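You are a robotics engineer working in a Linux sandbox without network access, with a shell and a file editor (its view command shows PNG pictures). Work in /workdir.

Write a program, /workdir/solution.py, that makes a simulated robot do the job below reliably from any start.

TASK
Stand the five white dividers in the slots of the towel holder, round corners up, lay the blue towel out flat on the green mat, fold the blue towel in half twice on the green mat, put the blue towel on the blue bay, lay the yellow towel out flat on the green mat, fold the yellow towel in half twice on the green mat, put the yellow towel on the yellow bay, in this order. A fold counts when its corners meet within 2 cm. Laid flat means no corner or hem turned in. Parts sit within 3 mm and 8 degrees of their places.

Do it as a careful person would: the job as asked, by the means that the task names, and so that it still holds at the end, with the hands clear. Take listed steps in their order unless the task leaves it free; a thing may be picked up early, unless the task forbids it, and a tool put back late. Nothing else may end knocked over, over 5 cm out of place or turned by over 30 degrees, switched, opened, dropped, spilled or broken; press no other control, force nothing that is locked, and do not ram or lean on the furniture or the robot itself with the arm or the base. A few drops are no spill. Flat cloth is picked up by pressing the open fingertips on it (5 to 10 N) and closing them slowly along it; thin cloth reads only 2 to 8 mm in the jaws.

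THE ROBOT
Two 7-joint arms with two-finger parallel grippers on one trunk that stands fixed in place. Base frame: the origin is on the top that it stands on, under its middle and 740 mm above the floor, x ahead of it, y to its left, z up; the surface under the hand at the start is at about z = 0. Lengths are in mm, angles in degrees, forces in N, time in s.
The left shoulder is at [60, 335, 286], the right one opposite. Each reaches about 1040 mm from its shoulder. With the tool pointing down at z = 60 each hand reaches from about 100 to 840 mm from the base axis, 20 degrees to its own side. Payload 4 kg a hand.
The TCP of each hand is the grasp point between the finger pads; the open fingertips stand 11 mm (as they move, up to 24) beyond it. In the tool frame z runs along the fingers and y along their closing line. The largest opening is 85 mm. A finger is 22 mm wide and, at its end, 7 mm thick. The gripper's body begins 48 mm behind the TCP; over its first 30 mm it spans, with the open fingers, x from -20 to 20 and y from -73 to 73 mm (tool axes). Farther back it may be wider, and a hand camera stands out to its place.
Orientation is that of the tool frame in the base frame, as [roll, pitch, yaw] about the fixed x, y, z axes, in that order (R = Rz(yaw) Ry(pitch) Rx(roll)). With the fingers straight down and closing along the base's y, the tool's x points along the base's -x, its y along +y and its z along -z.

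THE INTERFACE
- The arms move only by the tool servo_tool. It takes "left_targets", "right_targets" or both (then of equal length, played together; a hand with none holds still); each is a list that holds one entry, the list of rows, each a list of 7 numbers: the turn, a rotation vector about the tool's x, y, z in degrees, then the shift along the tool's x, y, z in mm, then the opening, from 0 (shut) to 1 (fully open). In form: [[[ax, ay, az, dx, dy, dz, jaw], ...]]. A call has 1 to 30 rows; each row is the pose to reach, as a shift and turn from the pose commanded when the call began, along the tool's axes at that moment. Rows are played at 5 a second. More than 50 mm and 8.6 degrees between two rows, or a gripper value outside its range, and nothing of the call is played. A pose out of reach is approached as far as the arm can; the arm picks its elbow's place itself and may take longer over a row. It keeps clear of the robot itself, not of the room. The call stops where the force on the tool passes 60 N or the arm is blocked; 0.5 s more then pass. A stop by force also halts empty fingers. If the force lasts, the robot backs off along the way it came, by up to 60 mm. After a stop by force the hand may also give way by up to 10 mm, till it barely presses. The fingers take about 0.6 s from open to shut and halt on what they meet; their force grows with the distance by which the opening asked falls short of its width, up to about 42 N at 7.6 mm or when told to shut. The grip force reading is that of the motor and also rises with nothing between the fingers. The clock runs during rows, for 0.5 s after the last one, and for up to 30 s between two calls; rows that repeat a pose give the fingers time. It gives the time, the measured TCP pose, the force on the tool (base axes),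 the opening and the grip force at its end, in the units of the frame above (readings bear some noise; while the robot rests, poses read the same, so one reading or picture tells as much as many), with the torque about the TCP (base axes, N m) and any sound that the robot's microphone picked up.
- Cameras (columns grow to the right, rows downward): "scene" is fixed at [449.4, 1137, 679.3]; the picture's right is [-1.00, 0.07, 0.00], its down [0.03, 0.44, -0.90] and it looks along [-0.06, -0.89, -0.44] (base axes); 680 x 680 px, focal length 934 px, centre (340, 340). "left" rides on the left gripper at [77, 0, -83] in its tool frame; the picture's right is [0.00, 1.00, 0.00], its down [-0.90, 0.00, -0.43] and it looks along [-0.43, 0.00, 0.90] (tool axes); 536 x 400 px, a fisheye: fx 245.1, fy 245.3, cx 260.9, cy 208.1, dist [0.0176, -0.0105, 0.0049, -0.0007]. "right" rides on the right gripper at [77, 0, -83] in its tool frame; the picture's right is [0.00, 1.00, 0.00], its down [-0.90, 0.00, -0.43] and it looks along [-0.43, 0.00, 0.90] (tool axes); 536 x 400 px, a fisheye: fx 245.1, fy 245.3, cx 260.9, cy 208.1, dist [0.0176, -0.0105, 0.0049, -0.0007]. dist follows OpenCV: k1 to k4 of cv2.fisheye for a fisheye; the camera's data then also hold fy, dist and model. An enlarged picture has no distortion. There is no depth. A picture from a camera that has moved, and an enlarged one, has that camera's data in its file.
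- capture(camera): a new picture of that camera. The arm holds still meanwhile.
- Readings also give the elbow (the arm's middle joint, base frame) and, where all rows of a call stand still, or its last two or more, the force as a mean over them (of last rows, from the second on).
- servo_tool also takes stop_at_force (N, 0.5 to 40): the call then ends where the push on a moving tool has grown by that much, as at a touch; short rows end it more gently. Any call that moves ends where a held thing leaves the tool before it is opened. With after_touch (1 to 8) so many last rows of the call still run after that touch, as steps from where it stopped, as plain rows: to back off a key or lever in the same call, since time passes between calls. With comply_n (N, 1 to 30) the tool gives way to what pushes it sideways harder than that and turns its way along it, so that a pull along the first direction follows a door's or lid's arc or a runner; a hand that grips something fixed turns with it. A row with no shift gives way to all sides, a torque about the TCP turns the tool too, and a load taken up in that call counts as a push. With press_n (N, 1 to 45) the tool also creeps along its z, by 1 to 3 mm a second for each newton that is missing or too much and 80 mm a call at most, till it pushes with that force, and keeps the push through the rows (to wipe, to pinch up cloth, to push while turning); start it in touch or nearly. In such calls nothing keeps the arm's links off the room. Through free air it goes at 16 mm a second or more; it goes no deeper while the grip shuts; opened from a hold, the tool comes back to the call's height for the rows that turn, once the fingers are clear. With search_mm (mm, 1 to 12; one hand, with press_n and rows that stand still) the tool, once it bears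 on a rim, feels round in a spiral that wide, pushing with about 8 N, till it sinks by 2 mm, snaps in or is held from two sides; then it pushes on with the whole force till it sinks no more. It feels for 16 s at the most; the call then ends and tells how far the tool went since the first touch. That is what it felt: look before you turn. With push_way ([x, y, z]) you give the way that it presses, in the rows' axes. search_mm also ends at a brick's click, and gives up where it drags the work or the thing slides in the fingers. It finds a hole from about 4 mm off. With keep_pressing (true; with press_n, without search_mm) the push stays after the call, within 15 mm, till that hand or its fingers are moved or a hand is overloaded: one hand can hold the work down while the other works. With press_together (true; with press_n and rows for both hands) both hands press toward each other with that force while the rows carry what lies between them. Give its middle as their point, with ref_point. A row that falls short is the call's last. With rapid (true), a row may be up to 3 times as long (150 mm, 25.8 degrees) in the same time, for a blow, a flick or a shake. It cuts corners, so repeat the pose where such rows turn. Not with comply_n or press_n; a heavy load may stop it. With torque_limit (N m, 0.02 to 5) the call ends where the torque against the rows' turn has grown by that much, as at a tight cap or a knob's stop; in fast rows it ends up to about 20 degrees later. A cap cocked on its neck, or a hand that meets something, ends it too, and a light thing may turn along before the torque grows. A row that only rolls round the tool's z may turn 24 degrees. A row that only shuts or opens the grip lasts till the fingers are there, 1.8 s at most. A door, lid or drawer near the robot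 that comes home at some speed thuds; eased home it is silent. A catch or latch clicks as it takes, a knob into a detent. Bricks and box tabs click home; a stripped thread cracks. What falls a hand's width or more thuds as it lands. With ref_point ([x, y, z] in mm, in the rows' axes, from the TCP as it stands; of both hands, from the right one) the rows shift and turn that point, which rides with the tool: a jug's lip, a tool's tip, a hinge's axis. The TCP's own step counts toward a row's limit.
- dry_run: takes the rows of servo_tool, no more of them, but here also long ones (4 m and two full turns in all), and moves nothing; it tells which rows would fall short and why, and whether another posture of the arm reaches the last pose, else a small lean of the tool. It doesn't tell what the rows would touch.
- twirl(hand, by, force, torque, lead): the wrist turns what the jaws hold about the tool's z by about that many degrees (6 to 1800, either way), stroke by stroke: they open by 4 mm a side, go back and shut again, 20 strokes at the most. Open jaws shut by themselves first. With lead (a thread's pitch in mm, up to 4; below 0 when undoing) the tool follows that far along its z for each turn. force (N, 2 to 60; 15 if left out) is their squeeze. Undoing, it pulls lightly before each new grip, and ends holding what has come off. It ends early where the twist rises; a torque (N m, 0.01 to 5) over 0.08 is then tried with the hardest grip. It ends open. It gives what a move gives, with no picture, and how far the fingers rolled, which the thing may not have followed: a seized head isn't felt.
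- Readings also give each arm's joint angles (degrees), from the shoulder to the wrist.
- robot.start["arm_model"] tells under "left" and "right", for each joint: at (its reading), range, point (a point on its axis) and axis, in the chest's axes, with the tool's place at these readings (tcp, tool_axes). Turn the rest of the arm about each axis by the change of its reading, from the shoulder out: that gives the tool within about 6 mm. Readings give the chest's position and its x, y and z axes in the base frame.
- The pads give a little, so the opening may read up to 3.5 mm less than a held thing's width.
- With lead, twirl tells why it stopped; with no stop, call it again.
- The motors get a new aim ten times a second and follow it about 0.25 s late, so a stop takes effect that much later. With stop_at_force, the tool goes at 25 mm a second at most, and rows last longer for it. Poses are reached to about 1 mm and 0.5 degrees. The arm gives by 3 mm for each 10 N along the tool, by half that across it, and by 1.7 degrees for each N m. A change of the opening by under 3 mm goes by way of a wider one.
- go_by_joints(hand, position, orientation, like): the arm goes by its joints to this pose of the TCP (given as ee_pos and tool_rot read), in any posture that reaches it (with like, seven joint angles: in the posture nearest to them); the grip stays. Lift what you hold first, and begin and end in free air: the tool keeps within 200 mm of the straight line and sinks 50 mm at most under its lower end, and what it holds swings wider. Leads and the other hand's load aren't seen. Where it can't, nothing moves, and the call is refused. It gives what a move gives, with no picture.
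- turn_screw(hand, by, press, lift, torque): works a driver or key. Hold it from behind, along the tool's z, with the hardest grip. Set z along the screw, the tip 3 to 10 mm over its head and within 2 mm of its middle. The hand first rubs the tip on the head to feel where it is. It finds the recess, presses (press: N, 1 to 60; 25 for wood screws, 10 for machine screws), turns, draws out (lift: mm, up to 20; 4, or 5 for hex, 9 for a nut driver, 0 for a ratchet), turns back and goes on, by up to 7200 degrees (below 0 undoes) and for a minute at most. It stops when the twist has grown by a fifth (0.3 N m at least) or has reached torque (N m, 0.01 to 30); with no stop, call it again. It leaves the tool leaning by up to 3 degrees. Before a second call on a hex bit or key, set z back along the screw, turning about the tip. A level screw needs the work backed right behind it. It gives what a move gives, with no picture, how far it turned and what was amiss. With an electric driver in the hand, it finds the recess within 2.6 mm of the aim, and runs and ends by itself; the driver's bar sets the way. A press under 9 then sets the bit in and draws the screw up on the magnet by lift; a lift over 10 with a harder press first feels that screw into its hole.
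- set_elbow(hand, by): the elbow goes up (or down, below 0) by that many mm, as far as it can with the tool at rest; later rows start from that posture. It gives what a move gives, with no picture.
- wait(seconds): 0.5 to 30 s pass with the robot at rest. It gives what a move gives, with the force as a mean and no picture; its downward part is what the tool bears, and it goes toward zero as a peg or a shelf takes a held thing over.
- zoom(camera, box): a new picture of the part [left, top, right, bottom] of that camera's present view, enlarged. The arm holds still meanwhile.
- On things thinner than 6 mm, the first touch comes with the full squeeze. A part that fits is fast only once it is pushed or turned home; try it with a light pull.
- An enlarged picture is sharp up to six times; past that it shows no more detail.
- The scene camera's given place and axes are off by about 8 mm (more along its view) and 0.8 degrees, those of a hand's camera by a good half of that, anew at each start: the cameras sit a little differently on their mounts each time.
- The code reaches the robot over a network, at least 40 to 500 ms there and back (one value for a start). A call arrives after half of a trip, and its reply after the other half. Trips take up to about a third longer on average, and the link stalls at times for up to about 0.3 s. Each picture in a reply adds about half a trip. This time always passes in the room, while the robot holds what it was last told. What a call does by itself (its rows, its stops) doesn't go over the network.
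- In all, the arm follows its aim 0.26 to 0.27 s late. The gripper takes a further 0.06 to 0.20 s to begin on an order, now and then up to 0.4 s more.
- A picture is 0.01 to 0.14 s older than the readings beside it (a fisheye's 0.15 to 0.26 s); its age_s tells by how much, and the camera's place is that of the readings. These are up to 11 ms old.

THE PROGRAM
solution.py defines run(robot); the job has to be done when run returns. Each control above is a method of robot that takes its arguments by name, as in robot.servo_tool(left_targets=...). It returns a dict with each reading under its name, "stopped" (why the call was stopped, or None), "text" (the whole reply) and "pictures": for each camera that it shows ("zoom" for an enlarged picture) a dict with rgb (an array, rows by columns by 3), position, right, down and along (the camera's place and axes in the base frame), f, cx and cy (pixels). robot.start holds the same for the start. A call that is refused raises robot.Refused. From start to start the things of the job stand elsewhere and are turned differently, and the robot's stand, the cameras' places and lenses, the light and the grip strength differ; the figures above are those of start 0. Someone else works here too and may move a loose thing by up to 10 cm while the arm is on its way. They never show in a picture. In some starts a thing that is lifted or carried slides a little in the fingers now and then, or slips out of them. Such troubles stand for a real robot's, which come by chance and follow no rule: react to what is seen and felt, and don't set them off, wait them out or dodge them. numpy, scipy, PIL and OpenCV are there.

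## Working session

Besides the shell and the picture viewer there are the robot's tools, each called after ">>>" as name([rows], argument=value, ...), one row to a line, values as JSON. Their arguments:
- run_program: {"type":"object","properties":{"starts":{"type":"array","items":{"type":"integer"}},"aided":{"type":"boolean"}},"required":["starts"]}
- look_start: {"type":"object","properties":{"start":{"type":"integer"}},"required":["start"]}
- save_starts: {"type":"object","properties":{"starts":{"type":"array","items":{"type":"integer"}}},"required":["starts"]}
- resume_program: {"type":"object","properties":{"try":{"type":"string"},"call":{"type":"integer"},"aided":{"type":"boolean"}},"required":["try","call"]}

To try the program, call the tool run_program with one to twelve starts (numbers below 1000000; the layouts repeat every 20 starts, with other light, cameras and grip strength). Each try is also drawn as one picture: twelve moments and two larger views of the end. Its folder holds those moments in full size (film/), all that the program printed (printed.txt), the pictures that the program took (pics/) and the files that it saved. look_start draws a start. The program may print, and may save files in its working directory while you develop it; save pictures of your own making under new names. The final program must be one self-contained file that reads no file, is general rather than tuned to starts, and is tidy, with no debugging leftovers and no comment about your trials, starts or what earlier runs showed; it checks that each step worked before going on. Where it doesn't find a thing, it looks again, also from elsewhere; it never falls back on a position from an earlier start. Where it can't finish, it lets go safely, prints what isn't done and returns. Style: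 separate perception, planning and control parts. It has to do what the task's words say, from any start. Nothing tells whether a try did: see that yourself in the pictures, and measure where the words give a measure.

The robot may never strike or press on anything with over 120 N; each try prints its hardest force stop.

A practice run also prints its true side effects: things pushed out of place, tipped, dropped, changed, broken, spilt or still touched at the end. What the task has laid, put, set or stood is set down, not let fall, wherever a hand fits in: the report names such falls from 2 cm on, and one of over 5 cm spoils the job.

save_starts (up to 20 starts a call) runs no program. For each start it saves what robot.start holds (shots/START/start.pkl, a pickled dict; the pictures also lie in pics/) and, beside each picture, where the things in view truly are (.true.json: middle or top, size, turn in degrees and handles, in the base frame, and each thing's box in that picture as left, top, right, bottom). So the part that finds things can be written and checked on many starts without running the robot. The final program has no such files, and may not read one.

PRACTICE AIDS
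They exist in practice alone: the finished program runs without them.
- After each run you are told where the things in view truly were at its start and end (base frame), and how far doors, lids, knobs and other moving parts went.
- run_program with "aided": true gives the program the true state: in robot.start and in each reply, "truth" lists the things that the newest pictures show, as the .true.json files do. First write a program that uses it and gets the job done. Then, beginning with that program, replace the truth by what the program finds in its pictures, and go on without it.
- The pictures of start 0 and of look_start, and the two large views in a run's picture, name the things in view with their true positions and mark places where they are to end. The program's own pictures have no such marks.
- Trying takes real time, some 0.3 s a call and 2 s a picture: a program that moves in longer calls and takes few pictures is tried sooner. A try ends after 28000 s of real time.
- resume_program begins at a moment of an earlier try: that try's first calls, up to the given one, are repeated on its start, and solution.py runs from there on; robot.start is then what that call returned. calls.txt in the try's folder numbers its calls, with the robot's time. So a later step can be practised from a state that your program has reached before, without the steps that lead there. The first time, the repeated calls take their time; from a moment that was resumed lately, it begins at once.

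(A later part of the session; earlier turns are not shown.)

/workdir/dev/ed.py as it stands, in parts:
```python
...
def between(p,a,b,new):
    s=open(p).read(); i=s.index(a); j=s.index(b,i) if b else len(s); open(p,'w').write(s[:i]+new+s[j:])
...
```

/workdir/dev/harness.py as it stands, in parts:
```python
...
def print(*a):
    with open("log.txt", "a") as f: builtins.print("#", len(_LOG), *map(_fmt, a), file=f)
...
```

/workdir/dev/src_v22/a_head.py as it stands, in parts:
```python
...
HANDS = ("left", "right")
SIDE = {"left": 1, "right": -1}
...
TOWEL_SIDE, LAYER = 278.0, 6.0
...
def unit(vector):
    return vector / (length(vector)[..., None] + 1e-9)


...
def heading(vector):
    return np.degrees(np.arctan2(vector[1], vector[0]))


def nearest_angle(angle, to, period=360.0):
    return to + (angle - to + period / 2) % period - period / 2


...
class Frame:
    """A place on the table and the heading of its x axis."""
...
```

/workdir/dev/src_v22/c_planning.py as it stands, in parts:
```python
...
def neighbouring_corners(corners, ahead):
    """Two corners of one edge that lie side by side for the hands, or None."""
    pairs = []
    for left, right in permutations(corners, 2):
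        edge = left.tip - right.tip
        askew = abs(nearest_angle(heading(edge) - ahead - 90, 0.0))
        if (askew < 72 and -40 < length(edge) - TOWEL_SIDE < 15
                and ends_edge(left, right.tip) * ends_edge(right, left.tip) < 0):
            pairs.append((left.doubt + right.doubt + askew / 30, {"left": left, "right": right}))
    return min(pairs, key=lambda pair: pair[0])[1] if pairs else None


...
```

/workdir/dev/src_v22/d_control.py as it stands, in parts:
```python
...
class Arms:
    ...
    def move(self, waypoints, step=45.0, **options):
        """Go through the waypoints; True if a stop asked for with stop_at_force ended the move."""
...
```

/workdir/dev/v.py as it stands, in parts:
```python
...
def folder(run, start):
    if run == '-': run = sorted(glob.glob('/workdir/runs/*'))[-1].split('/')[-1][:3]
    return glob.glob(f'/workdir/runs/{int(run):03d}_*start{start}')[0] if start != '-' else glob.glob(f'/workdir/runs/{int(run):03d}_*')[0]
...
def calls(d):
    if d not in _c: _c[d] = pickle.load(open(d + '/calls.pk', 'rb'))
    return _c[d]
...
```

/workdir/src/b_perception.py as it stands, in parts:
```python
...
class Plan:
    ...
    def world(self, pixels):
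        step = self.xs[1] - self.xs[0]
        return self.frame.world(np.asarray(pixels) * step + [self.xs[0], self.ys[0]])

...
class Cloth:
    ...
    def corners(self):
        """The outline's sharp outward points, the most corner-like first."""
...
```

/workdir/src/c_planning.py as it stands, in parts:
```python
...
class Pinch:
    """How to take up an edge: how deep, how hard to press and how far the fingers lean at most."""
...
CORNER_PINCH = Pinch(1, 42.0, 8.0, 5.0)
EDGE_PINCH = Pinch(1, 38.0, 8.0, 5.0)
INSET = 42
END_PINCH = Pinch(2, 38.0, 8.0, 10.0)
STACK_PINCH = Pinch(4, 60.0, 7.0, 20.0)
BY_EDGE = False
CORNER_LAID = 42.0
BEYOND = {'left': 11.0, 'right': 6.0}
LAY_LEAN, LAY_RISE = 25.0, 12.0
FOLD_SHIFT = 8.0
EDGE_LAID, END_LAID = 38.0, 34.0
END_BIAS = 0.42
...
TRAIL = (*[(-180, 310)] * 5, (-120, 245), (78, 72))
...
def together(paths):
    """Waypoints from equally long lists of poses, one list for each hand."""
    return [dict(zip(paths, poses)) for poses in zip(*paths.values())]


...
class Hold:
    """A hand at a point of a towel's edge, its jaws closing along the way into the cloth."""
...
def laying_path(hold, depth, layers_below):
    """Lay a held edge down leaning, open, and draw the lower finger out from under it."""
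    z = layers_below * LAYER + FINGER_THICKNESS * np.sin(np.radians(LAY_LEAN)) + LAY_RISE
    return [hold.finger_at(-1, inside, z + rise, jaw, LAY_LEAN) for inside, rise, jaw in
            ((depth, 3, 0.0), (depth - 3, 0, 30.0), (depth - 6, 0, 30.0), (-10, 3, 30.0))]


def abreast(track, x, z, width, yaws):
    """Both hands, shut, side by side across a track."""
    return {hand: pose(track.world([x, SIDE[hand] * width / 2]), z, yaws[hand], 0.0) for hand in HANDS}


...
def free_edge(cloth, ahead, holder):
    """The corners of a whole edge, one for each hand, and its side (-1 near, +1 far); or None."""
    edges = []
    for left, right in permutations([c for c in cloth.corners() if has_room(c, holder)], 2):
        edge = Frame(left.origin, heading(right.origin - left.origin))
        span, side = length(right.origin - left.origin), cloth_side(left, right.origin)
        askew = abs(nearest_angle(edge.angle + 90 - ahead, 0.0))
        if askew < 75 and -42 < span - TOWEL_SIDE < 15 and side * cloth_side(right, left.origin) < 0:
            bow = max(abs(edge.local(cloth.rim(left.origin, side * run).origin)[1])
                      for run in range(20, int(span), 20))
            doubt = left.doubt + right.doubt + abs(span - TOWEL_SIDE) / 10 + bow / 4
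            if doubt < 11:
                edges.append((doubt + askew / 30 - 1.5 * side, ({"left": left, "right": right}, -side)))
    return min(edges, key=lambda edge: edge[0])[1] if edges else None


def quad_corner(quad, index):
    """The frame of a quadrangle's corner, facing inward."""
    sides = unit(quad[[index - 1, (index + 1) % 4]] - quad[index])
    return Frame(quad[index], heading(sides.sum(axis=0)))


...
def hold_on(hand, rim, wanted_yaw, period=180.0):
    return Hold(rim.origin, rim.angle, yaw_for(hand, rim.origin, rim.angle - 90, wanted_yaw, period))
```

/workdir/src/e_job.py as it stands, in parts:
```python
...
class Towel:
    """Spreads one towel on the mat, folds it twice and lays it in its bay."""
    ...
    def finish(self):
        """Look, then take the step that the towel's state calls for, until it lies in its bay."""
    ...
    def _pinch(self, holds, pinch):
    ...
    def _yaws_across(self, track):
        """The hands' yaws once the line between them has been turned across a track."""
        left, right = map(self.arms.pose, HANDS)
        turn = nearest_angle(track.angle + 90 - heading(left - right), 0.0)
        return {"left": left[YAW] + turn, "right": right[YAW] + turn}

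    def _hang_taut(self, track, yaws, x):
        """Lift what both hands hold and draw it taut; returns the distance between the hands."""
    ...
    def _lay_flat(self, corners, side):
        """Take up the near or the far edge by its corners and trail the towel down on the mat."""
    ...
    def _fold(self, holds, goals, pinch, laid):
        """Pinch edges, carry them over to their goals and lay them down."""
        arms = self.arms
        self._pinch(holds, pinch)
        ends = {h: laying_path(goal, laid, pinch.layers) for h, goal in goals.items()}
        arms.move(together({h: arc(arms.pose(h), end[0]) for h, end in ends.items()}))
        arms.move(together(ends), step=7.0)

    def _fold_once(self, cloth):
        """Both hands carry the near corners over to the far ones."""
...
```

```bash
cd /workdir && cat src/e_job.py
```

```text
# ---------------------------------------------------------------------------------------------
# The job
# ---------------------------------------------------------------------------------------------

def lookouts(hand):
    """Places to look down from, on this hand's side of the table first."""
    return [np.array([x, y * SIDE[hand]]) for x, y in ((440.0, 300.0), (380.0, 0.0),
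                                                      (600.0, 380.0), (330.0, 420.0), (600.0, 0.0))]


class Table:
    """Where the mat and the holder are; finding the mat also calibrates the hand cameras."""

    def __init__(self, arms):
        self.arms = arms
        arms.travel({h: overhead_pose(arms.mount[h], lookouts(h)[0], 480.0, 90.0 * SIDE[h], 0.0)
                     for h in HANDS})
        found = find_mat([arms.look(hand, 40.0) for hand in HANDS])
        if not found:
            raise Setback("the green mat is not in view")
        self.mat, self.mat_size = found
        for hand, other in (HANDS, HANDS[::-1]):
            views = []
            for q in calibration_poses(hand, arms.mount[hand], self.mat):
                arms.move([{hand: q, other: rest_pose(other)}])
                views.append(arms.look(hand, 38.0))
            arms.mount[hand], self.mat, self.mat_size = calibrate(views, arms.mount[hand], *find_mat(views))
            arms.rest(hand)
        self.find_holder()

    def find_holder(self):
        self.holder = self.search("right", find_holder, "towel holder")

    def holder_stayed(self, view):
        """Refresh the holder's place from a view; False if it is not about where it was."""
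        before = self.holder
        self.holder = fit_holder(view, before) or before
        return self.holder is not before and length(self.holder.origin - before.origin) < 8

    def search(self, hand, finder, name):
        for place in lookouts(hand):
            found = finder(self.arms.look_from(hand, place, 450.0, 180.0 * SIDE[hand]))
            if found:
                return found
        raise Setback(f"the {name} is not in view")


class Dividers:
    """Moves the dividers from their stand into the holder's slots with the right hand."""
    hand = "right"

    def __init__(self, arms, table):
        self.arms, self.table = arms, table
        self.places = []

    def fill(self, slot):
        """Stand a divider in a slot; one that has slipped may have landed there by itself."""
        for _ in range(8):
            try:
                divider = self._in_slot(slot) if _ else None
                if divider and self._seated(divider, slot):
                    return
                offset = self._take(divider, HOLDER_FLOOR) if divider else self._take(self._next_in_stand(), STAND_FLOOR)
                self._insert(slot, offset)
            except Setback as setback:
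                print(f"divider: {setback}")
                self.arms.go(self.hand, altered(self.arms.pose(self.hand), jaw=DIVIDER_JAW))
        raise Setback("a divider could not be stood in its slot")

    def _look_along(self, place, floor):
        self.arms.travel({self.hand: divider_pose(place.child(3.0, 0.0), floor + 72, DIVIDER_JAW)}, height=140.0)
        return self.arms.look(self.hand, 32.0)

    def _sight(self, guess, floor):
        """Look at a place from above and return the frame of the divider that stands there."""
        for _ in range(3):
            found = find_top_edge(self._look_along(guess, floor), guess, floor + DIVIDER_HEIGHT)
            if not found:
                return None
            along, across = np.abs(guess.local(found.origin))
            if along < 6 and across < 2.5 and abs(found.angle - guess.angle) < 2:
                break
            guess = found
        return found

    def _next_in_stand(self):
        for _ in range(3):
            while self.places:
                found = self._sight(self.places[0], STAND_FLOOR)
                if found:
                    self.places = [found.child(0.0, STAND_PITCH * i) for i in range(len(self.places))]
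                    return found
                self.places.pop(0)
            stand = self.table.search(self.hand, find_stand, "divider stand")
            self.places = [stand.child(0.0, STAND_PITCH * i) for i in range(-2, 3)]
        raise Setback("no divider is left in the stand")

    def _in_slot(self, slot):
        """The frame of the divider that stands in or on a slot, or None."""
        for _ in range(3):
            view = self._look_along(self.table.holder.child(*slot), HOLDER_FLOOR)
            if self.table.holder_stayed(view):
                return find_top_edge(view, self.table.holder.child(*slot), HOLDER_FLOOR + DIVIDER_HEIGHT)
            self.table.find_holder()
        raise Setback("the holder does not stay in its place")

    def _seated(self, divider, slot):
        """Whether a divider is in line with its slot and, by a light press on it, fully down."""
        arms, place = self.arms, self.table.holder.child(*slot)
        top = pose(divider.origin, HOLDER_FLOOR + DIVIDER_HEIGHT + tip_reach(0.0), place.angle - 180, 0.0)
        arms.go(self.hand, altered(top, rise=18), step=15.0)
        touched = arms.go(self.hand, altered(top, rise=-5), step=3.0, stop_at_force=3.0)
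        proud = arms.pose(self.hand)[Z] - top[Z]
        arms.go(self.hand, altered(top, rise=30))
        print("seated", place.local(divider.origin), divider.angle - place.angle, touched, proud)
        return touched and proud < 2.5 and np.abs(place.local(divider.origin)).max() < 3.5

    def _take(self, divider, floor):
        """Grip and lift a standing divider; returns how far off its middle it is held."""
        arms, hand = self.arms, self.hand
        grip = divider_pose(divider, floor, DIVIDER_JAW)
        arms.go(hand, altered(grip, rise=45), step=20.0)
        if arms.go(hand, grip, step=5.0, stop_at_force=5.0):
            raise Setback("the fingers met something on their way down")
        arms.settle(hand, grip)
        arms.go(hand, *[altered(grip, jaw=0.0)] * 3)
        if not 2.0 < arms.opening(hand) < 9.0:
            raise Setback("no divider between the fingers")
        held = arms.pose(hand)
        arms.go(hand, altered(held, rise=TRAVEL_Z - held[Z]), step=20.0)
        return divider.local(held[XY])[0]

    def _insert(self, slot, offset):
        arms, hand, table = self.arms, self.hand, self.table
        for _ in range(4):
            arms.travel({hand: divider_pose(table.holder.child(*slot), TRAVEL_Z - DIVIDER_HELD, 0.0)}, step=35.0)
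            if not table.holder_stayed(arms.look(hand, 36.0)):
                table.find_holder()
                continue
            aim = table.holder.child(*slot).child(offset, 0.0)
            above = divider_pose(aim, HOLDER_RAIL + 16, 0.0)
            arms.go(hand, above, step=20.0)
            arms.settle(hand, above)
            arms.go(hand, divider_pose(aim, HOLDER_FLOOR - 5, 0.0), step=3.0, stop_at_force=5.0)
            print("seat", arms.pose(hand)[Z] - DIVIDER_HELD - HOLDER_FLOOR)
            if arms.pose(hand)[Z] - DIVIDER_HELD < HOLDER_FLOOR + 4 or self._feel_in(aim):
                arms.go(hand, *[altered(arms.pose(hand), jaw=DIVIDER_JAW)] * 2)
                return
        raise Setback("the divider does not go into its slot")

    def _feel_in(self, aim):
        """Dip one corner into the slot, slide it to the slot's end, then lower the other corner."""
        arms, hand, tilt = self.arms, self.hand, 6.0
        bottom = arms.pose(hand)[Z] - DIVIDER_HELD
        arms.go(hand, divider_pose(aim, bottom + 18, 0.0), divider_pose(aim, bottom + 18, 0.0, tilt, -5.0), step=8.0)
        arms.go(hand, divider_pose(aim, HOLDER_FLOOR - 8, 0.0, tilt, -5.0), step=3.0, stop_at_force=4.0)
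        floor = arms.pose(hand)[Z] - divider_pose(aim, 0.0, 0.0, tilt)[Z]
        arms.go(hand, divider_pose(aim, floor + 2.5, 0.0, tilt, -5.0))
        touched = arms.go(hand, divider_pose(aim, floor + 2.5, 0.0, tilt, 7.0), step=0.6, stop_at_force=1.5)
        shift = (arms.pose(hand)[XY] - divider_pose(aim, 0.0, 0.0, tilt)[XY]) @ way(aim.angle) - 0.3
        print("feel", floor, touched, shift)
        if touched:
            arms.go(hand, divider_pose(aim, floor + 2.5, 0.0, tilt, shift), divider_pose(aim, floor + 2.5, 0.0, 0.0, shift),
                    divider_pose(aim, floor - 8, 0.0, 0.0, shift), step=2.0, stop_at_force=7.0)
            print("seat2", arms.pose(hand)[Z] - DIVIDER_HELD - floor)
        return touched


class Towel:
    """Spreads one towel on the mat, folds it twice and lays it in its bay."""

    def __init__(self, arms, table, colour):
        self.arms, self.table, self.colour = arms, table, colour
        self.place = None
        self.folds = 0
        self.tugs = 0

    @property
    def work(self):
        return self.table.mat.child(10.0, 0.0)

    def finish(self):
        """Look, then take the step that the towel's state calls for, until it lies in its bay."""
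        steps = (self._fold_once, self._fold_again, self._put_away)
        for _ in range(ROUNDS):
            try:
                cloth = self._survey()
                on_mat = box_distance(self.table.mat.local(cloth.points), self.table.mat_size).max() < 12 * self.folds
                if cloth.is_neat(self.folds, self.work.angle) and (on_mat or self.folds == 2):
                    steps[self.folds](cloth)
                    self.folds, self.tugs = self.folds + 1, 0
                    if self.folds == len(steps):
                        return
                else:
                    self._spread(cloth)
            except Setback as setback:
                print(f"{self.colour} towel: {setback}")
                self._let_go()
        raise Setback(f"the {self.colour} towel could not be finished")

    def _outline(self, view):
        return find_cloth(view, self.colour, (1 + self.folds) * LAYER, self.table.holder)

    def _survey(self):
        """The towel's whole outline, seen from straight above."""
        arms, hand = self.arms, "left"
        height, spread = ((430.0, 30.0), (370.0, 28.0), (310.0, 25.0))[self.folds]
        arms.rest("right")
        cloth = None
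        for yaw, extra in ((180.0, 0.0), (180.0, 50.0), (120.0, 100.0), (230.0, 100.0)):
            if self.place is None:
                self.place = self.table.search(hand, self._outline, f"{self.colour} towel").middle
            view = arms.look_from(hand, self.place, height + extra, self.work.angle + yaw, spread + extra / 12)
            cloth = self._outline(view)
            self.place = cloth.middle if cloth else None
            if cloth and not cloth.hidden.any() and length(cloth.middle - view.eye[:2]) < 80:
                break
        if not cloth:
            raise Setback(f"the {self.colour} towel is not in view")
        return cloth

    def _pinch(self, holds, pinch):
        paths = together({hand: pinch_path(hold, pinch) for hand, hold in holds.items()})
        self.arms.travel({hand: altered(q, rise=40) for hand, q in paths[0].items()}, height=130.0)
        self.arms.move(paths[:2], step=12.0)
        self.arms.move(paths, press_n=pinch.press)
        print("pinch", [self.arms.opening(h) for h in holds])
        if not all(map(self.arms.holds, holds)):
            raise Setback("the pinch caught no cloth")

    def _let_go(self):
        """Open the hands, after trailing down on the mat whatever one of them holds aloft."""
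        arms = self.arms
        with suppress(Setback):
            aloft = [h for h in HANDS if arms.holds(h) and arms.pose(h)[Z] > 70]
            if len(aloft) == 1:
                arms.rest(*(h for h in HANDS if h not in aloft))
            if aloft:
                now = {h: arms.pose(h) for h in aloft}
                shift = self.work.origin - np.mean([q[XY] for q in now.values()], axis=0)
                onward = shift + 110 * way(self.work.angle)
                arms.travel({h: altered(q, shift) for h, q in now.items()}, height=240.0, step=25.0)
                arms.move([{h: altered(q, onward, 50 - q[Z]) for h, q in now.items()}], step=20.0)
        with suppress(Setback):
            arms.move([{h: altered(arms.pose(h), rise=8, jaw=45.0) for h in HANDS if arms.jaw[h] < 20}] * 2)

    def _spread(self, cloth):
        """One step toward a flat towel."""
        doubled = self.folds and cloth.area < 0.65 * TOWEL_SIDE ** 2
        self.folds, self.tugs = 0, self.tugs + 1
        holder, tangled = self.table.holder, doubled or self.tugs > 4
        corners = [c for c in cloth.corners() if c.doubt < 2.7 and has_room(c, holder)]
        edge = free_edge(cloth, self.work.angle, holder)
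        if tangled or not (edge or corners):
            self._shake_out(cloth)
            self.tugs = 0
        elif edge:
            self._lay_flat(*edge)
        else:
            self._free_an_edge(cloth, corners[0])

    def _shake_out(self, cloth):
        """Lift the towel by a pleat of its top layer, so that folds drop out and corners trail."""
        arms = self.arms
        on_top = [pose(cloth.middle, 3 * LAYER + tip_reach(jaw), 110.0, jaw) for jaw in np.r_[np.full(4, 50.0), np.linspace(50.0, 0.0, 12), 0.0]]
        arms.travel({"left": altered(on_top[0], rise=55)}, height=130.0)
        arms.go("left", on_top[0], step=12.0)
        arms.go("left", *on_top, press_n=6.0)
        if not arms.holds("left"):
            raise Setback("the pinch caught no cloth")
        self._hang_and_trail(cloth)
        self._let_go()

    def _hang_and_trail(self, cloth):
        """Let the towel hang from the left hand, then trail it down on the mat as a kite."""
        arms, track = self.arms, self.work.child(0.0, -20.0, 22.0)
        here, clear = arms.pose("left"), TOWEL_SIDE * np.sqrt(2) + 60
        yaw = track.angle + 90
        start = pose(track.world([-160, 0]), clear, yaw, 0.0)
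        arms.go("left", altered(here, rise=40), pose((here[XY] + cloth.middle) / 2, 230.0, here[YAW], 0.0),
                pose((here[XY] + track.origin) / 2, clear + 10, here[YAW], 0.0), *[start] * 5, step=30.0)
        self.place = track.world([50, 0])
        arms.go("left", pose(track.world([-130, 0]), clear - 65, yaw, 0.0),
                pose(track.world([245, 0]), 35.0, yaw, 0.0), step=25.0)

    def _free_an_edge(self, cloth, corner):
        """Hung from a corner and a point beside the opposite one, the towel lets one edge trail."""
        arms = self.arms
        yaw = hold_on("left", corner, 90.0, 360.0).yaw
        close_up = self._outline(arms.look_from("left", corner.origin, 235.0, yaw))
        same = [c for c in (close_up.corners() if close_up else []) if length(c.origin - corner.origin) < 25]
        if not same:
            raise Setback("the corner is not where it was")
        self._pinch({"left": hold_on("left", same[0], yaw, 360.0)}, CORNER_PINCH)
        self._hang_and_trail(cloth)
        kite = self._outline(arms.look_from("right", self.work.world([-30, -70]), 320.0, self.work.angle - 160))
        if not kite:
            raise Setback("the trailed towel is not in view")
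        rim = rim_beside_tail(kite, arms.pose("left")[XY])
        self._pinch({"right": hold_on("right", rim, -180.0)}, CORNER_PINCH)
        track = self.work.child(17.0, 20.0, 28.0)
        yaws = self._yaws_across(track)
        width = self._hang_taut(track, yaws, -60)
        arms.move([abreast(track, x, z, width, yaws) for x, z in (*TRAIL, (112, 34))], step=20.0)
        self.place = track.world([60, -30])
        self._let_go()

    def _yaws_across(self, track):
        """The hands' yaws once the line between them has been turned across a track."""
        left, right = map(self.arms.pose, HANDS)
        turn = nearest_angle(track.angle + 90 - heading(left - right), 0.0)
        return {"left": left[YAW] + turn, "right": right[YAW] + turn}

    def _hang_taut(self, track, yaws, x):
        """Lift what both hands hold and draw it taut; returns the distance between the hands."""
        arms = self.arms
        now = {h: arms.pose(h) for h in HANDS}
        edge = now["left"][XY] - now["right"][XY]
        lying = Frame(now["right"][XY] + edge / 2, heading(edge) - 90)
        slack = max(length(edge) - 20, 202.0)
        arms.move([{h: altered(q, rise=25) for h, q in now.items()},
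                   abreast(lying, 0, 200, slack, {h: q[YAW] for h, q in now.items()}),
                   *[abreast(track, x, 340, slack, yaws)] * 3], step=25.0)
        arms.move([abreast(track, x, 340, slack + 70, yaws)], step=2.0, stop_at_force=2.0)
        print("width", length(arms.pose("left")[XY] - arms.pose("right")[XY]))
        return length(arms.pose("left")[XY] - arms.pose("right")[XY]) - 3

    def _lay_flat(self, corners, side):
        """Take up the near or the far edge by its corners and trail the towel down on the mat."""
        arms, work = self.arms, self.work
        ahead = heading(corners["left"].origin - corners["right"].origin) - 90
        self._pinch({h: hold_on(h, corners[h], ahead + 200 * SIDE[h]) for h in HANDS}, CORNER_PINCH)
        square = {h: nearest_angle(work.angle + 90, yaw, 180.0) for h, yaw in self._yaws_across(work).items()}
        yaws = {h: square[h] + 15 * side * SIDE[h] for h in HANDS}
        width = self._hang_taut(work, yaws, -60 * side)
        ends = {}
        for hand in HANDS:
            corner = work.world(np.array([side, SIDE[hand]]) * TOWEL_SIDE / 2)
            goal = Hold(corner, heading(work.origin - corner), square[hand] + 45 * side * SIDE[hand])
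            ends[hand] = laying_path(goal, (TOWEL_SIDE - width) / np.sqrt(2), 0)
        arms.move([abreast(work, side * x, z, width, yaws) for x, z in TRAIL], step=20.0)
        arms.move(together(ends), step=8.0)
        self.place = work.origin

    def _fold(self, holds, goals, pinch, laid):
        """Pinch edges, carry them over to their goals and lay them down."""
        arms = self.arms
        self._pinch(holds, pinch)
        ends = {h: laying_path(goal, laid, pinch.layers) for h, goal in goals.items()}
        arms.move(together({h: arc(arms.pose(h), end[0]) for h, end in ends.items()}))
        arms.move(together(ends), step=7.0)

    def _fold_once(self, cloth):
        """Both hands carry the near corners over to the far ones."""
        quad = cloth.quad(self.work.angle)
        holds, goals = {}, {}
        for hand, near, far in (("left", 3, 2), ("right", 0, 1)):
            shift = FOLD_SHIFT * unit(quad[1] - quad[2])
            if BY_EDGE:
                start = Frame(quad[near], heading(quad[3] - quad[0]) - 90).child(0.0, -SIDE[hand] * INSET)
                end = Frame(quad[far] + shift, heading(quad[2] - quad[1]) + 90).child(0.0, SIDE[hand] * INSET)
            else:
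                start, end = quad_corner(quad, near), quad_corner(quad + shift + BEYOND[hand] * unit(quad[far] - quad[near]), far)
            holds[hand] = hold_on(hand, start, (270.0 if BY_EDGE else 45.0) * SIDE[hand])
            goals[hand] = hold_on(hand, end, holds[hand].yaw + (0 if BY_EDGE else 90) * SIDE[hand])
        self._fold(holds, goals, *((EDGE_PINCH, EDGE_LAID) if BY_EDGE else (CORNER_PINCH, CORNER_LAID)))
        self.place = (quad[1] + quad[2] + 2 * cloth.middle) / 4

    def _fold_again(self, cloth):
        """The left hand carries the strip's left end over to its right end."""
        quad = cloth.quad(self.work.angle)
        start, end = (quad[far] + END_BIAS * TOWEL_SIDE / 2 * unit(quad[near] - quad[far]) for near, far in ((3, 2), (0, 1)))
        hold = hold_on("left", Frame(start, heading(end - start)), 180.0)
        self._fold({"left": hold}, {"left": Hold(end, hold.inward + 180, hold.yaw)}, END_PINCH, END_LAID)
        self.place = (quad[0] + quad[1] + 2 * cloth.middle) / 4

    def _put_away(self, cloth):
        """Carry the folded towel by all layers of its open edge and trail it into its bay."""
        arms, hand = self.arms, "right"
        arms.rest("left")
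        box, size = bounding_box(cloth.points, self.work.angle + STACK_WAY)
        hold = hold_on(hand, box.child(-size[0] / 2, STACK_BIAS), STACK_WAY - 270.0)
        self._pinch({hand: hold}, STACK_PINCH)
        depth = STACK_PINCH.depth
        hang = size[0] - depth + 25
        arms.go(hand, hold.finger_at(1, depth + 10, 55, 0.0, STACK_PINCH.lean), hold.finger_at(1, hang, hang, 0.0),
                hold.finger_at(1, hang, hang + 105, 0.0), step=15.0)
        bay = self.table.holder.child(*BAYS[self.colour])
        goal = Hold(bay.world([0.0, STACK_BIAS]), bay.angle, hold.yaw + nearest_angle(bay.angle - hold.inward, -135.0))
        arms.go(hand, *[goal.finger_at(1, BAY_TOUCH, hang + 105, 0.0)] * 3, step=25.0)
        arms.go(hand, goal.finger_at(1, BAY_TOUCH, HOLDER_FLOOR + hang, 0.0), step=18.0)
        arms.go(hand, goal.finger_at(1, BAY_TOUCH, HOLDER_FLOOR + hang - 15, 0.0),
                goal.finger_at(1, BAY_TOUCH - 35, HOLDER_FLOOR + hang - 40, 0.0),
                goal.finger_at(1, BAY_END, HOLDER_FLOOR + BAY_Z, 0.0), step=9.0)
        arms.go(hand, *[goal.finger_at(1, BAY_END + x, HOLDER_FLOOR + z, jaw) for x, z, jaw in RELEASE], step=5.0)
        view = arms.look_from(hand, bay.origin, 330.0, bay.angle - 180, 24.0)


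def run(robot):
    arms = Arms(robot)
    table = Table(arms)
    dividers = Dividers(arms, table)
    try:
        for slot in SLOTS:
            dividers.fill(slot)
    except Setback as e:
        print("GAVE UP", e)
    for colour in COLOURS:
        Towel(arms, table, colour).finish()
    arms.rest(*HANDS)
COLOURS = ("blue", "yellow")
ROUNDS = 14
```

```bash
cd /workdir && cat dev/build.py dev/fs.py dev/pw.sh dev/r.sh dev/l.sh; ls dev; cat dev/harness.py 2>/dev/null | head -120
```

```text
"""build.py final | build.py '<variants dict>' [extra file]"""
import sys, glob, pickle
src = "".join(open(f).read() for f in sorted(glob.glob('/workdir/src/[a-e]_*.py')))
if sys.argv[1] != 'final':
    S = {}
    for i in range(20):
        s = pickle.load(open(f'/workdir/shots/{i}/start.pkl', 'rb')); S[i] = list(s['left_ee_pos']) + list(s['right_ee_pos'])
    src += open('/workdir/dev/harness.py').read() + f"\n_STARTS = {S!r}\n_VARIANTS = {sys.argv[1]}\n"
    for f in sys.argv[2:]: src += open(f).read()
compile(src, 'solution.py', 'exec')
open('/workdir/solution.py', 'w').write(src)
"""fs.py RUN [starts]: fold summary from truth. Offsets rel. to the bottom corner (far right): layer2, layer3, layer4"""
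import sys, glob, re, numpy as np
sys.path.insert(0,'/workdir/dev'); from v import *
run=sys.argv[1]
if run=='-': run=sorted(glob.glob('/workdir/runs/*'))[-1].split('/')[-1][:3]
starts=sys.argv[2].split(',') if len(sys.argv)>2 and sys.argv[2]!='-' else sorted([d.split('start')[-1] for d in glob.glob(f'/workdir/runs/{int(run):03d}_*')],key=int)
I=lambda a:' '.join(','.join(str(int(round(x))) for x in r) for r in np.atleast_2d(a))
sp=lambda c:int(round(np.linalg.norm(c[:,None,:2]-c[None,:,:2],axis=2).max()))
for s in starts:
    d=folder(run,s); L=open(d+'/log.txt').read().split('\n')
    print('==',s,L[0].split(' ',4)[-1][:150])
    for l in L[1:]:
        if re.search(r'NOTE|CRASH|Error|GAVE|: ',l) and l.startswith(('#','<')) or 'Error' in l: print('   ',l[:170])
    log=calls(d)[0]; last={}; stage=None; out=[]; colour=None; order=None; steps=''
    for n,(name,where,kw,r) in enumerate(log,1):
        if name=='zoom':
            for t in r.get('truth') or []:
                if 'own_corners' in t: last[t['name'].split()[0]]=(np.array(t['own_corners']),np.array(t['centre']),t['lies_open'],n)
        m=re.search(r'_fold_once|_fold_again|_put_away|_lay_flat|_free_an_edge|_shake_out|_even|_survey',where)
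        now=m.group(0) if m else stage
        if now!=stage or n==len(log):
            if now in('_lay_flat','_free_an_edge','_shake_out'): steps+=now[1]
            if now=='_fold_once':
                colour=min(last,key=lambda k:np.linalg.norm(last[k][1][:2]-[365,60])); c,mid,o,k=last[colour]
                order=[int(((c-mid)[:,:2]@q).argmax()) for q in ((1,-1),(-1,-1),(-1,1),(1,1))]
                print(f'  {colour[0]} {steps} #{k} z {I(c[order,2])}',end=''); steps=''
            if stage=='_survey' and prev=='_fold_once':
                c=last[colour][0][order]; print(f' | half {I([c[1]-c[0],c[2]-c[3]])}',end='' if now=='_fold_again' else '\n')
            if stage=='_survey' and prev in('_fold_again','_even'):
                c=last[colour][0][order]; print(f' | #{last[colour][3]} {I(c[1:]-c[0])} ({sp(c)})',end='' if now in('_put_away','_even') else '\n')
            if stage=='_put_away':
                c=last[colour][0][order]; e=c[1:]-c[0]
                e=np.c_[-e[:,1],e[:,0],e[:,2]] if c[:,1].mean()<last[colour][1][1] else e*[-1,-1,1]
                print(f' | bay {I(e)} ({sp(c)}) at {I(last[colour][1][:2]-[305,-237 if colour=="blue" else -433])}')
            prev,stage=stage,now
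r=${1:-$(ls /workdir/runs | tail -1 | cut -c1-3)}
for d in /workdir/runs/${r}_*; do echo -n "${d##*start}: "; grep -E "pinch \[|width" $d/log.txt | cut -d' ' -f3- | tr '\n' ' ' | sed 's/pinch //g; s/width \([0-9]*\)\.[0-9]/w\1/g'; echo; done
#!/bin/sh
# r.sh script 'V'
cd /workdir; python3 dev/build.py "{\"all\":{\"V\":$2}}" dev/_res.py dev/util.py dev/$1.py
#!/bin/sh
cd /workdir; for d in $(ls -d runs/* | tail -${1:-1}); do echo $d; grep -v -E "neat|real" $d/log.txt | cut -c1-200; done
_res.py
base.py
build.py
cal011.pkl
cal_test.py
cal_test2.py
cal_test3.py
cal_test4.py
ed.py
fs.py
harness.py
l.sh
mk_res.py
o_kite.py
o_pair.py
off.py
ptest.py
pw.sh
r.sh
sheet.py
show.sh
src_v22
tw.py
util.py
v.py
x_away.py
x_away2.py
x_carry.py
x_carry2.py
x_cycle.py
x_drag.py
x_fold2.py
x_page.py
x_pinch.py
x_pinch2.py
x_post.py
x_soft.py
x_tuck.py


# ======================= development harness (not part of the final program) ====================
import builtins, pickle, sys, time, traceback
np.set_printoptions(precision=1, suppress=True, linewidth=250, legacy="1.25")
_LOG = []
def _fmt(a):
    if isinstance(a, (float, np.floating)): return "%.1f" % a
    if isinstance(a, (list, tuple, np.ndarray)): return "[" + " ".join(_fmt(v) for v in a) + "]"
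    if hasattr(a, "__dataclass_fields__"): return _fmt([getattr(a, k) for k in a.__dataclass_fields__])
    return str(a)
def print(*a):
    with open("log.txt", "a") as f: builtins.print("#", len(_LOG), *map(_fmt, a), file=f)
class _Robot:
    def __init__(self, robot):
        self._r = robot; self.start = robot.start; self.Refused = robot.Refused; self.hook = None
    def __getattr__(self, name):
        def call(**kw):
            st = [f.name for f in traceback.extract_stack()[:-1] if f.filename == traceback.extract_stack()[-1].filename]
            where = "/".join(n for n in st if n not in ("run", "move", "go", "_run", "<lambda>"))
            if self.hook: kw = self.hook(self._r, name, kw, where) or kw
            r = getattr(self._r, name)(**kw)
            keep = {k: v for k, v in r.items() if k not in ("pictures", "text")}
            keep["pictures"] = {c: {k: v for k, v in p.items() if k != "rgb"} for c, p in r.get("pictures", {}).items()}
            extra = [l for l in r["text"].split("\n") if not l.startswith(("left_", "right_", "chest", "clock", "left joints", "right joints", "hardest", "stops so")) and "as much as was asked" not in l and "times;" not in l and l != "taken"]
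            _LOG.append((name, where, kw, keep))
            if extra: print("NOTE", where, extra)
            return r
        return call
_real_run = run
def run(robot):
    t0 = time.time()
    key = min(_STARTS, key=lambda k: np.linalg.norm(np.subtract(_STARTS[k], robot.start["left_ee_pos"] + robot.start["right_ee_pos"])))
    var = {**_VARIANTS.get("all", {}), **_VARIANTS.get(key, {})}
    print("variant", key, var); globals().update({k: Pinch(*v) if k.endswith('PINCH') else v for k, v in var.items()})
    wrapped = _Robot(robot)
    try:
        globals().get("_custom_run", _real_run)(wrapped)
    except Exception:
        print("CRASH", traceback.format_exc())
    finally:
        print("real", time.time() - t0)
        pickle.dump((_LOG, {k: v for k, v in robot.start.items()}), open("calls.pk", "wb"))
```

```bash
cd /workdir && cp -r src dev/src_v23 && cat dev/ed.py && python3 - <<'E'
import sys; sys.path.insert(0,'dev'); from v import *
log=calls(folder('044','20'))[0]
for name,where,kw,r in log[::-1]:
    if name=='zoom':
        for t in r['truth']:
            if 'towel' in t['name'] : print(t)
        break
E
python3 dev/fs.py 038 | head -40; ls runs | tail -30 | tr '\n' ' '
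```

```text
def sub(p,*pairs):
    s=open(p).read()
    for a,b in zip(pairs[::2],pairs[1::2]):
        assert s.count(a)==1,(p,a,s.count(a)); s=s.replace(a,b)
    open(p,'w').write(s)
def between(p,a,b,new):
    s=open(p).read(); i=s.index(a); j=s.index(b,i) if b else len(s); open(p,'w').write(s[:i]+new+s[j:])
A,B,C,D,J=['/workdir/src/'+n+'.py' for n in ('a_head','b_perception','c_planning','d_control','e_job')]
{'name': 'blue towel', 'centre': [298.0, -237.0, 24.0], 'corners': [[368.0, -166.0, 24.0], [234.0, -164.0, 15.0], [227.0, -300.0, 26.0], [370.0, -301.0, 15.0]], 'top_z': 47.0, 'own_corners': [[234.0, -299.0, 21.0], [235.0, -300.0, 15.0], [247.0, -306.0, 41.0], [227.0, -300.0, 26.0]], 'lies_open': 0.26}
{'name': 'yellow towel', 'centre': [481.0, 348.0, 23.0], 'corners': [[454.0, 421.0, 25.0], [372.0, 385.0, 11.0], [566.0, 236.0, 12.0], [564.0, 349.0, 3.0]], 'top_z': 62.0, 'own_corners': [[421.0, 386.0, 3.0], [497.0, 330.0, 4.0], [566.0, 236.0, 12.0], [426.0, 409.0, 37.0]], 'lies_open': 0.27}
{'name': 'wooden towel holder', 'centre': [315.0, -335.0, 13.0], 'size': [412.0, 208.0, 26.0], 'yaw': -90.0, 'tilt': 0, 'foot_top_z': [0.0, 26.0]}
== 0 {'SLOTS': (), 'ROUNDS': 9}
  b fl #91 z 3,3,3,9 | half 5,2,15 11,-13,15 | #109 6,1,8 1,-15,3 -10,-3,18 (17) | bay 2,-2,7 -3,-14,8 -11,5,18 (21) at -5,-5
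  y fll #181 z 13,3,10,12 | half -6,3,15 4,-13,2 | #199 -2,-2,10 -1,-10,17 1,3,21 (13) | bay -5,-11,8 -7,-13,14 4,3,20 (19) at -4,-3
== 1 {'SLOTS': (), 'ROUNDS': 9, 'END_PINCH': (2, 38, 6, 35)}
    # 207 CRASH Traceback (most recent call last):
    <run_path>.Setback: the blue towel could not be finished
== 2 {'SLOTS': (), 'ROUNDS': 9}
  b fll #102 z 3,3,16,19 | half 0,1,19 12,-7,-5 | #121 3,-3,11 0,-13,16 -9,-4,20 (13) | bay 4,-14,7 0,-16,11 -7,-5,18 (16) at -8,-2
  y fll #188 z 3,3,12,6 | half -1,-5,18 10,-17,3 | #206 3,-8,7 8,-10,14 1,-3,19 (13) | bay 0,-16,6 3,-13,12 6,1,20 (18) at -11,-6
== 3 {'SLOTS': (), 'ROUNDS': 9, 'END_PINCH': (2, 38, 6, 35)}
  b fl #91 z 3,3,12,3 | half -1,-2,17 10,-17,3 | #109 2,-4,9 8,-3,17 1,1,21 (9) | bay -5,-14,6 2,-9,14 5,1,21 (18) at -4,-5
  y fl #167 z 3,3,15,10 | half -4,-6,18 13,-21,-3 | #185 -2,-9,11 8,3,15 -3,-4,17 (16) | bay -6,-16,7 5,-7,13 -2,-6,18 (17) at -3,-6
== 4 {'SLOTS': (), 'ROUNDS': 9}
  b fl #91 z 3,5,3,11 | half 5,-1,13 3,-17,17 | #111 7,-2,5 8,-13,6 3,-3,19 (15) | bay 2,-10,5 3,-15,10 4,1,19 (16) at -3,-6
  y fll #179 z 3,3,15,3 | half -7,4,22 5,-15,5 | #198 -2,-2,12 -1,-5,19 -5,0,27 (6) | bay -29,-65,2 -30,-63,11 -29,-57,20 (71) at 5,-6
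== 5 {'SLOTS': (), 'ROUNDS': 9, 'END_PINCH': (2, 38, 6, 35)}
    # 256 CRASH Traceback (most recent call last):
    <run_path>.Setback: the yellow towel could not be finished
  b fll #104 z 15,3,3,13 | half 5,-1,12 12,-13,14 | #121 7,-4,7 5,-17,7 -6,-4,17 (18) | bay -21,-52,-2 -24,-63,0 -24,-44,11 (67) at 1,-4
  y fl #176 z 3,3,11,3 | half -3,-7,17 14,-19,3 | #194 -1,-9,13 3,-2,20 -7,37,24 (46)
  y sfll #251 z 8,3,9,3  y  #251 z 8,3,9,3031_start20 032_start20 033_start20 034_start20 035_start20 036_start0 036_start1 036_start10 036_start11 036_start2 036_start3 036_start4 036_start5 036_start6 036_start7 036_start8 036_start9 037_start10 038_start0 038_start1 038_start2 038_start3 038_start4 038_start5 039_start20 040_start10 041_start10 042_start2 043_start20 044_start20 
```

```bash
cd /workdir && python3 - <<'E'
import sys; sys.path.insert(0,'dev'); from ed import *
sub(C,'EDGE_PINCH = Pinch(1, 38.0, 8.0, 5.0)\nINSET = 42\n','',
 'BY_EDGE = False\n','',
 'FOLD_SHIFT = 8.0','FOLD_SHIFT = 9.0',
 'EDGE_LAID, END_LAID = 38.0, 34.0','END_LAID = 34.0',
 '({"left": left, "right": right}, -side)))','{"left": left, "right": right}))',
 '"""The corners of a whole edge, one for each hand, and its side (-1 near, +1 far); or None."""','"""The corners of an edge that lies free from end to end, one for each hand; or None."""')
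sub(J,'self._lay_flat(*edge)','self._lay_flat(edge)')
between(J,'    def _lay_flat(self','    def _fold(self','''    def _lay_flat(self, corners):
        """Take up an edge by its corners and trail the towel down on the mat."""
        arms, work = self.arms, self.work
        ahead = heading(corners["left"].origin - corners["right"].origin) - 90
        self._pinch({h: hold_on(h, corners[h], ahead + 200 * SIDE[h]) for h in HANDS}, CORNER_PINCH)
        square = {h: nearest_angle(work.angle + 90, yaw, 180.0) for h, yaw in self._yaws_across(work).items()}
        yaws = {h: square[h] + 15 * SIDE[h] for h in HANDS}
        width = self._hang_taut(work, yaws, -60)
        ends = {}
        for hand in HANDS:
            corner = work.world(np.array([1, SIDE[hand]]) * TOWEL_SIDE / 2)
            goal = Hold(corner, heading(work.origin - corner), square[hand] + 45 * SIDE[hand])
            ends[hand] = laying_path(goal, (TOWEL_SIDE - width) / np.sqrt(2), 0)
        arms.move([abreast(work, x, z, width, yaws) for x, z in TRAIL], step=20.0)
        arms.move(together(ends), step=8.0)
        self.place = work.origin

''')
between(J,'    def _fold_once(self','    def _fold_again','''    def _fold_once(self, cloth):
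        """Both hands carry the near corners over to the far ones."""
        quad = cloth.quad(self.work.angle)
        holds, goals = {}, {}
        for hand, near, far in (("left", 3, 2), ("right", 0, 1)):
            shift = FOLD_SHIFT * unit(quad[1] - quad[2]) + BEYOND[hand] * unit(quad[far] - quad[near])
            holds[hand] = hold_on(hand, quad_corner(quad, near), 45.0 * SIDE[hand])
            goals[hand] = hold_on(hand, quad_corner(quad + shift, far), holds[hand].yaw + 90 * SIDE[hand])
        self._fold(holds, goals, CORNER_PINCH, CORNER_LAID)
        self.place = (quad[1] + quad[2] + 2 * cloth.middle) / 4

''')
E
python3 dev/fs.py 036 | cut -c1-170; grep -n "BEYOND\|END_LAID" runs/036_start0/*.py 2>/dev/null | head -3; ls runs/036_start0
```

```text
== 0 {'SLOTS': (), 'ROUNDS': 9, 'BY_EDGE': 1}
  b fll #104 z 6,3,3,17 | half -53,-13,20 -52,-4,2 | #123 -1,-14,8 -57,-12,13 -6,7,12 (58) | bay -29,-33,-1 -87,-24,8 -24,-6,11 (90) at 4,-2
  y fl #179 z 13,3,3,3 | half 0,-14,6 10,-16,14 | #198 -1,-13,4 -8,-23,11 -14,-7,27 (24) | bay -13,-33,-2 -21,-38,4 -20,-17,23 (43) at -1,-8
== 1 {'SLOTS': (), 'ROUNDS': 9, 'BY_EDGE': 1, 'END_PINCH': (2, 38, 6, 35)}
    # 193 CRASH Traceback (most recent call last):
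    <run_path>.Setback: the blue towel could not be finished
  b fl #92 z 8,13,3,17 | half 1,-16,5 23,-13,-1 | #114 1,-16,5 -1,12,13 31,171,0 (189)
== 2 {'SLOTS': (), 'ROUNDS': 9, 'BY_EDGE': 1}
    # 192 CRASH Traceback (most recent call last):
    <run_path>.Setback: the blue towel could not be finished
  b fl #92 z 12,16,3,19 | half 0,-13,7 24,-14,0
  b sffl #176 z 9,8,3,15 | half 1,-14,4 23,-14,4
== 3 {'SLOTS': (), 'ROUNDS': 9, 'BY_EDGE': 1, 'END_PINCH': (2, 38, 6, 35)}
    # 185 CRASH Traceback (most recent call last):
    <run_path>.Setback: the blue towel could not be finished
  b fl #92 z 11,20,3,17 | half -5,-15,-3 27,-16,-2
  b sfll #168 z 3,5,3,3 | half 15,-9,0 10,-17,21
== 4 {'SLOTS': (), 'ROUNDS': 9, 'BY_EDGE': 1}
    # 190 CRASH Traceback (most recent call last):
    <run_path>.Setback: the blue towel could not be finished
  b fl #92 z 7,16,3,15 | half 0,-11,4 21,-15,5
  b sffl #175 z 13,11,3,12 | half 0,-15,4 18,-14,6== 5 {'SLOTS': (), 'ROUNDS': 9, 'BY_EDGE': 1, 'END_PINCH': (2, 38, 6, 35)}
  b fl #93 z 18,6,5,3 | half 0,-11,6 11,-16,13 | #112 -1,-11,5 -6,-30,9 -14,-17,22 (31) | bay -18,-66,-7 -23,-80,-6 -24,-59,9 (83) at 9,-13
  y ffl #192 z 15,3,3,3 | half -7,-10,8 5,-16,16 | #211 -8,-12,3 -8,-21,9 -13,-8,25 (22) | bay -24,-35,-5 -23,-40,0 -22,-20,20 (46) at 1,-8
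== 6 {'SLOTS': (), 'ROUNDS': 9, 'BY_EDGE': 1}
  b fl #92 z 14,3,5,3 | half 4,-10,8 7,-12,12 | #111 4,-11,5 -4,-27,11 -4,-9,26 (27) | bay -22,-55,-7 -24,-71,-4 -17,-45,16 (75) at 12,-5
  y fll #179 z 8,8,4,3 | half 0,-11,5 9,-13,13 | #197 0,-11,4 -8,-26,10 -10,-9,28 (27) | bay -15,-49,-7 -15,-59,-2 -17,-35,19 (61) at 3,-6
== 7 {'SLOTS': (), 'ROUNDS': 9, 'BY_EDGE': 1, 'END_PINCH': (2, 38, 6, 35)}
  b fl #93 z 17,4,3,3 | half 0,-13,6 4,-14,15 | #112 -1,-12,5 4,-18,10 0,-9,22 (18) | bay -10,-27,-4 -9,-39,-4 -7,-25,19 (40) at 4,-11
  y fl #168 z 15,3,3,3 | half 3,-11,7 4,-12,14 | #187 2,-12,4 -1,-28,7 -4,-13,26 (28) | bay -22,-52,-8 -24,-64,-6 -21,-42,12 (68) at 4,-8
== 8 {'SLOTS': (), 'ROUNDS': 9}
  b fl #91 z 11,4,3,17 | half -4,-3,11 12,-14,8 | #108 -1,-5,7 -8,-12,6 -15,-1,16 (15) | bay -7,-19,1 -17,-21,6 -14,-2,18 (27) at 4,-9
  y fll #177 z 9,3,3,3 | half -2,1,8 -2,-14,21 | #194 -2,1,6 -5,-10,7 -1,4,26 (15) | bay 2,5,6 -3,-7,8 4,15,28 (23) at -5,-5
== 9 {'SLOTS': (), 'ROUNDS': 9, 'END_PINCH': (2, 38, 6, 35)}
  b fl #92 z 14,7,3,18 | half -5,-3,3 11,-25,7 | #111 -5,-2,5 8,6,4 2,7,14 (15) | bay -37,-61,-6 -16,-53,-6 -18,-48,4 (71) at 5,-7
  y fl #168 z 17,3,10,3 | half 4,5,9 0,-21,6 | #185 2,-3,7 5,-1,14 3,-3,22 (5) | bay -6,-14,5 3,0,15 5,4,23 (21) at -6,-3
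== 10 {'SLOTS': (), 'ROUNDS': 9}
  b fl #96 z 14,4,4,3 | half -3,-2,8 4,-20,14 | #114 -3,-3,5 0,-5,11 -5,-4,23 (6) | bay -4,-3,5 0,0,10 -3,4,24 (7) at -5,-6
  y fl #174 z 15,8,4,3 | half -7,-8,1 2,-15,13 | #191 -6,-8,2 -5,-13,6 -5,-3,21 (14) | bay -10,-7,2 -8,-10,7 -4,9,21 (19) at -6,-7
== 11 {'SLOTS': (), 'ROUNDS': 9, 'END_PINCH': (2, 38, 6, 35)}
  b flll #116 z 12,3,3,12 | half -5,-6,13 2,-17,14 | #134 -1,-9,4 2,-19,5 0,-9,16 (19) | bay -32,-72,-11 -26,-81,-7 -20,-60,0 (85) at 1,-6
  y fl #190 z 15,4,4,3 | half -12,-5,-2 3,-18,14 | #209 -14,-5,0 3,-11,2 2,-3,17 (18) | bay -19,3,1 -7,-8,-1 2,8,19 (22) at -6,-3
530:BEYOND = {'left': 11.0, 'right': 6.0}
533:EDGE_LAID, END_LAID = 38.0, 32.0
1187:                start, end = quad_corner(quad, near), quad_corner(quad + shift + BEYOND[hand] * unit(quad[far] - quad[near]), far)
calls.pk
calls.txt
film
film.png
log.txt
pics
printed.txt
solution.py
```

```bash
cd /workdir && python3 - <<'E'
import sys; sys.path.insert(0,'dev'); from ed import *
sub(C,"BEYOND = {'left': 11.0, 'right': 6.0}","BEYOND = {'left': 8.0, 'right': 9.0}")
sub(J,'''        hold = hold_on("left", Frame(start, heading(end - start)), 180.0)
''','''        hold = hold_on("left", Frame(start, heading(end - start)), 180.0)
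''')
sub(J,'''            except Setback as setback:
                print(f"{self.colour} towel: {setback}")''','''            except Setback as setback:
                print(f"{self.colour} towel: {setback}")''')
sub(J,'''        Towel(arms, table, colour).finish()
''','''        try:
            Towel(arms, table, colour).finish()
        except Setback as e:
            print("GAVE UP", e)
            break
''')
E
python3 dev/build.py '{"all":{"ROUNDS":12}, 0:{"STACK_PINCH":(4,66,7,15)},1:{"STACK_PINCH":(4,66,7,15)},2:{"STACK_PINCH":(4,66,7,15)},5:{"STACK_PINCH":(4,66,7,15)},6:{"STACK_PINCH":(4,66,7,15)},7:{"STACK_PINCH":(4,66,7,15)}}'
```

```text
(no output)
```

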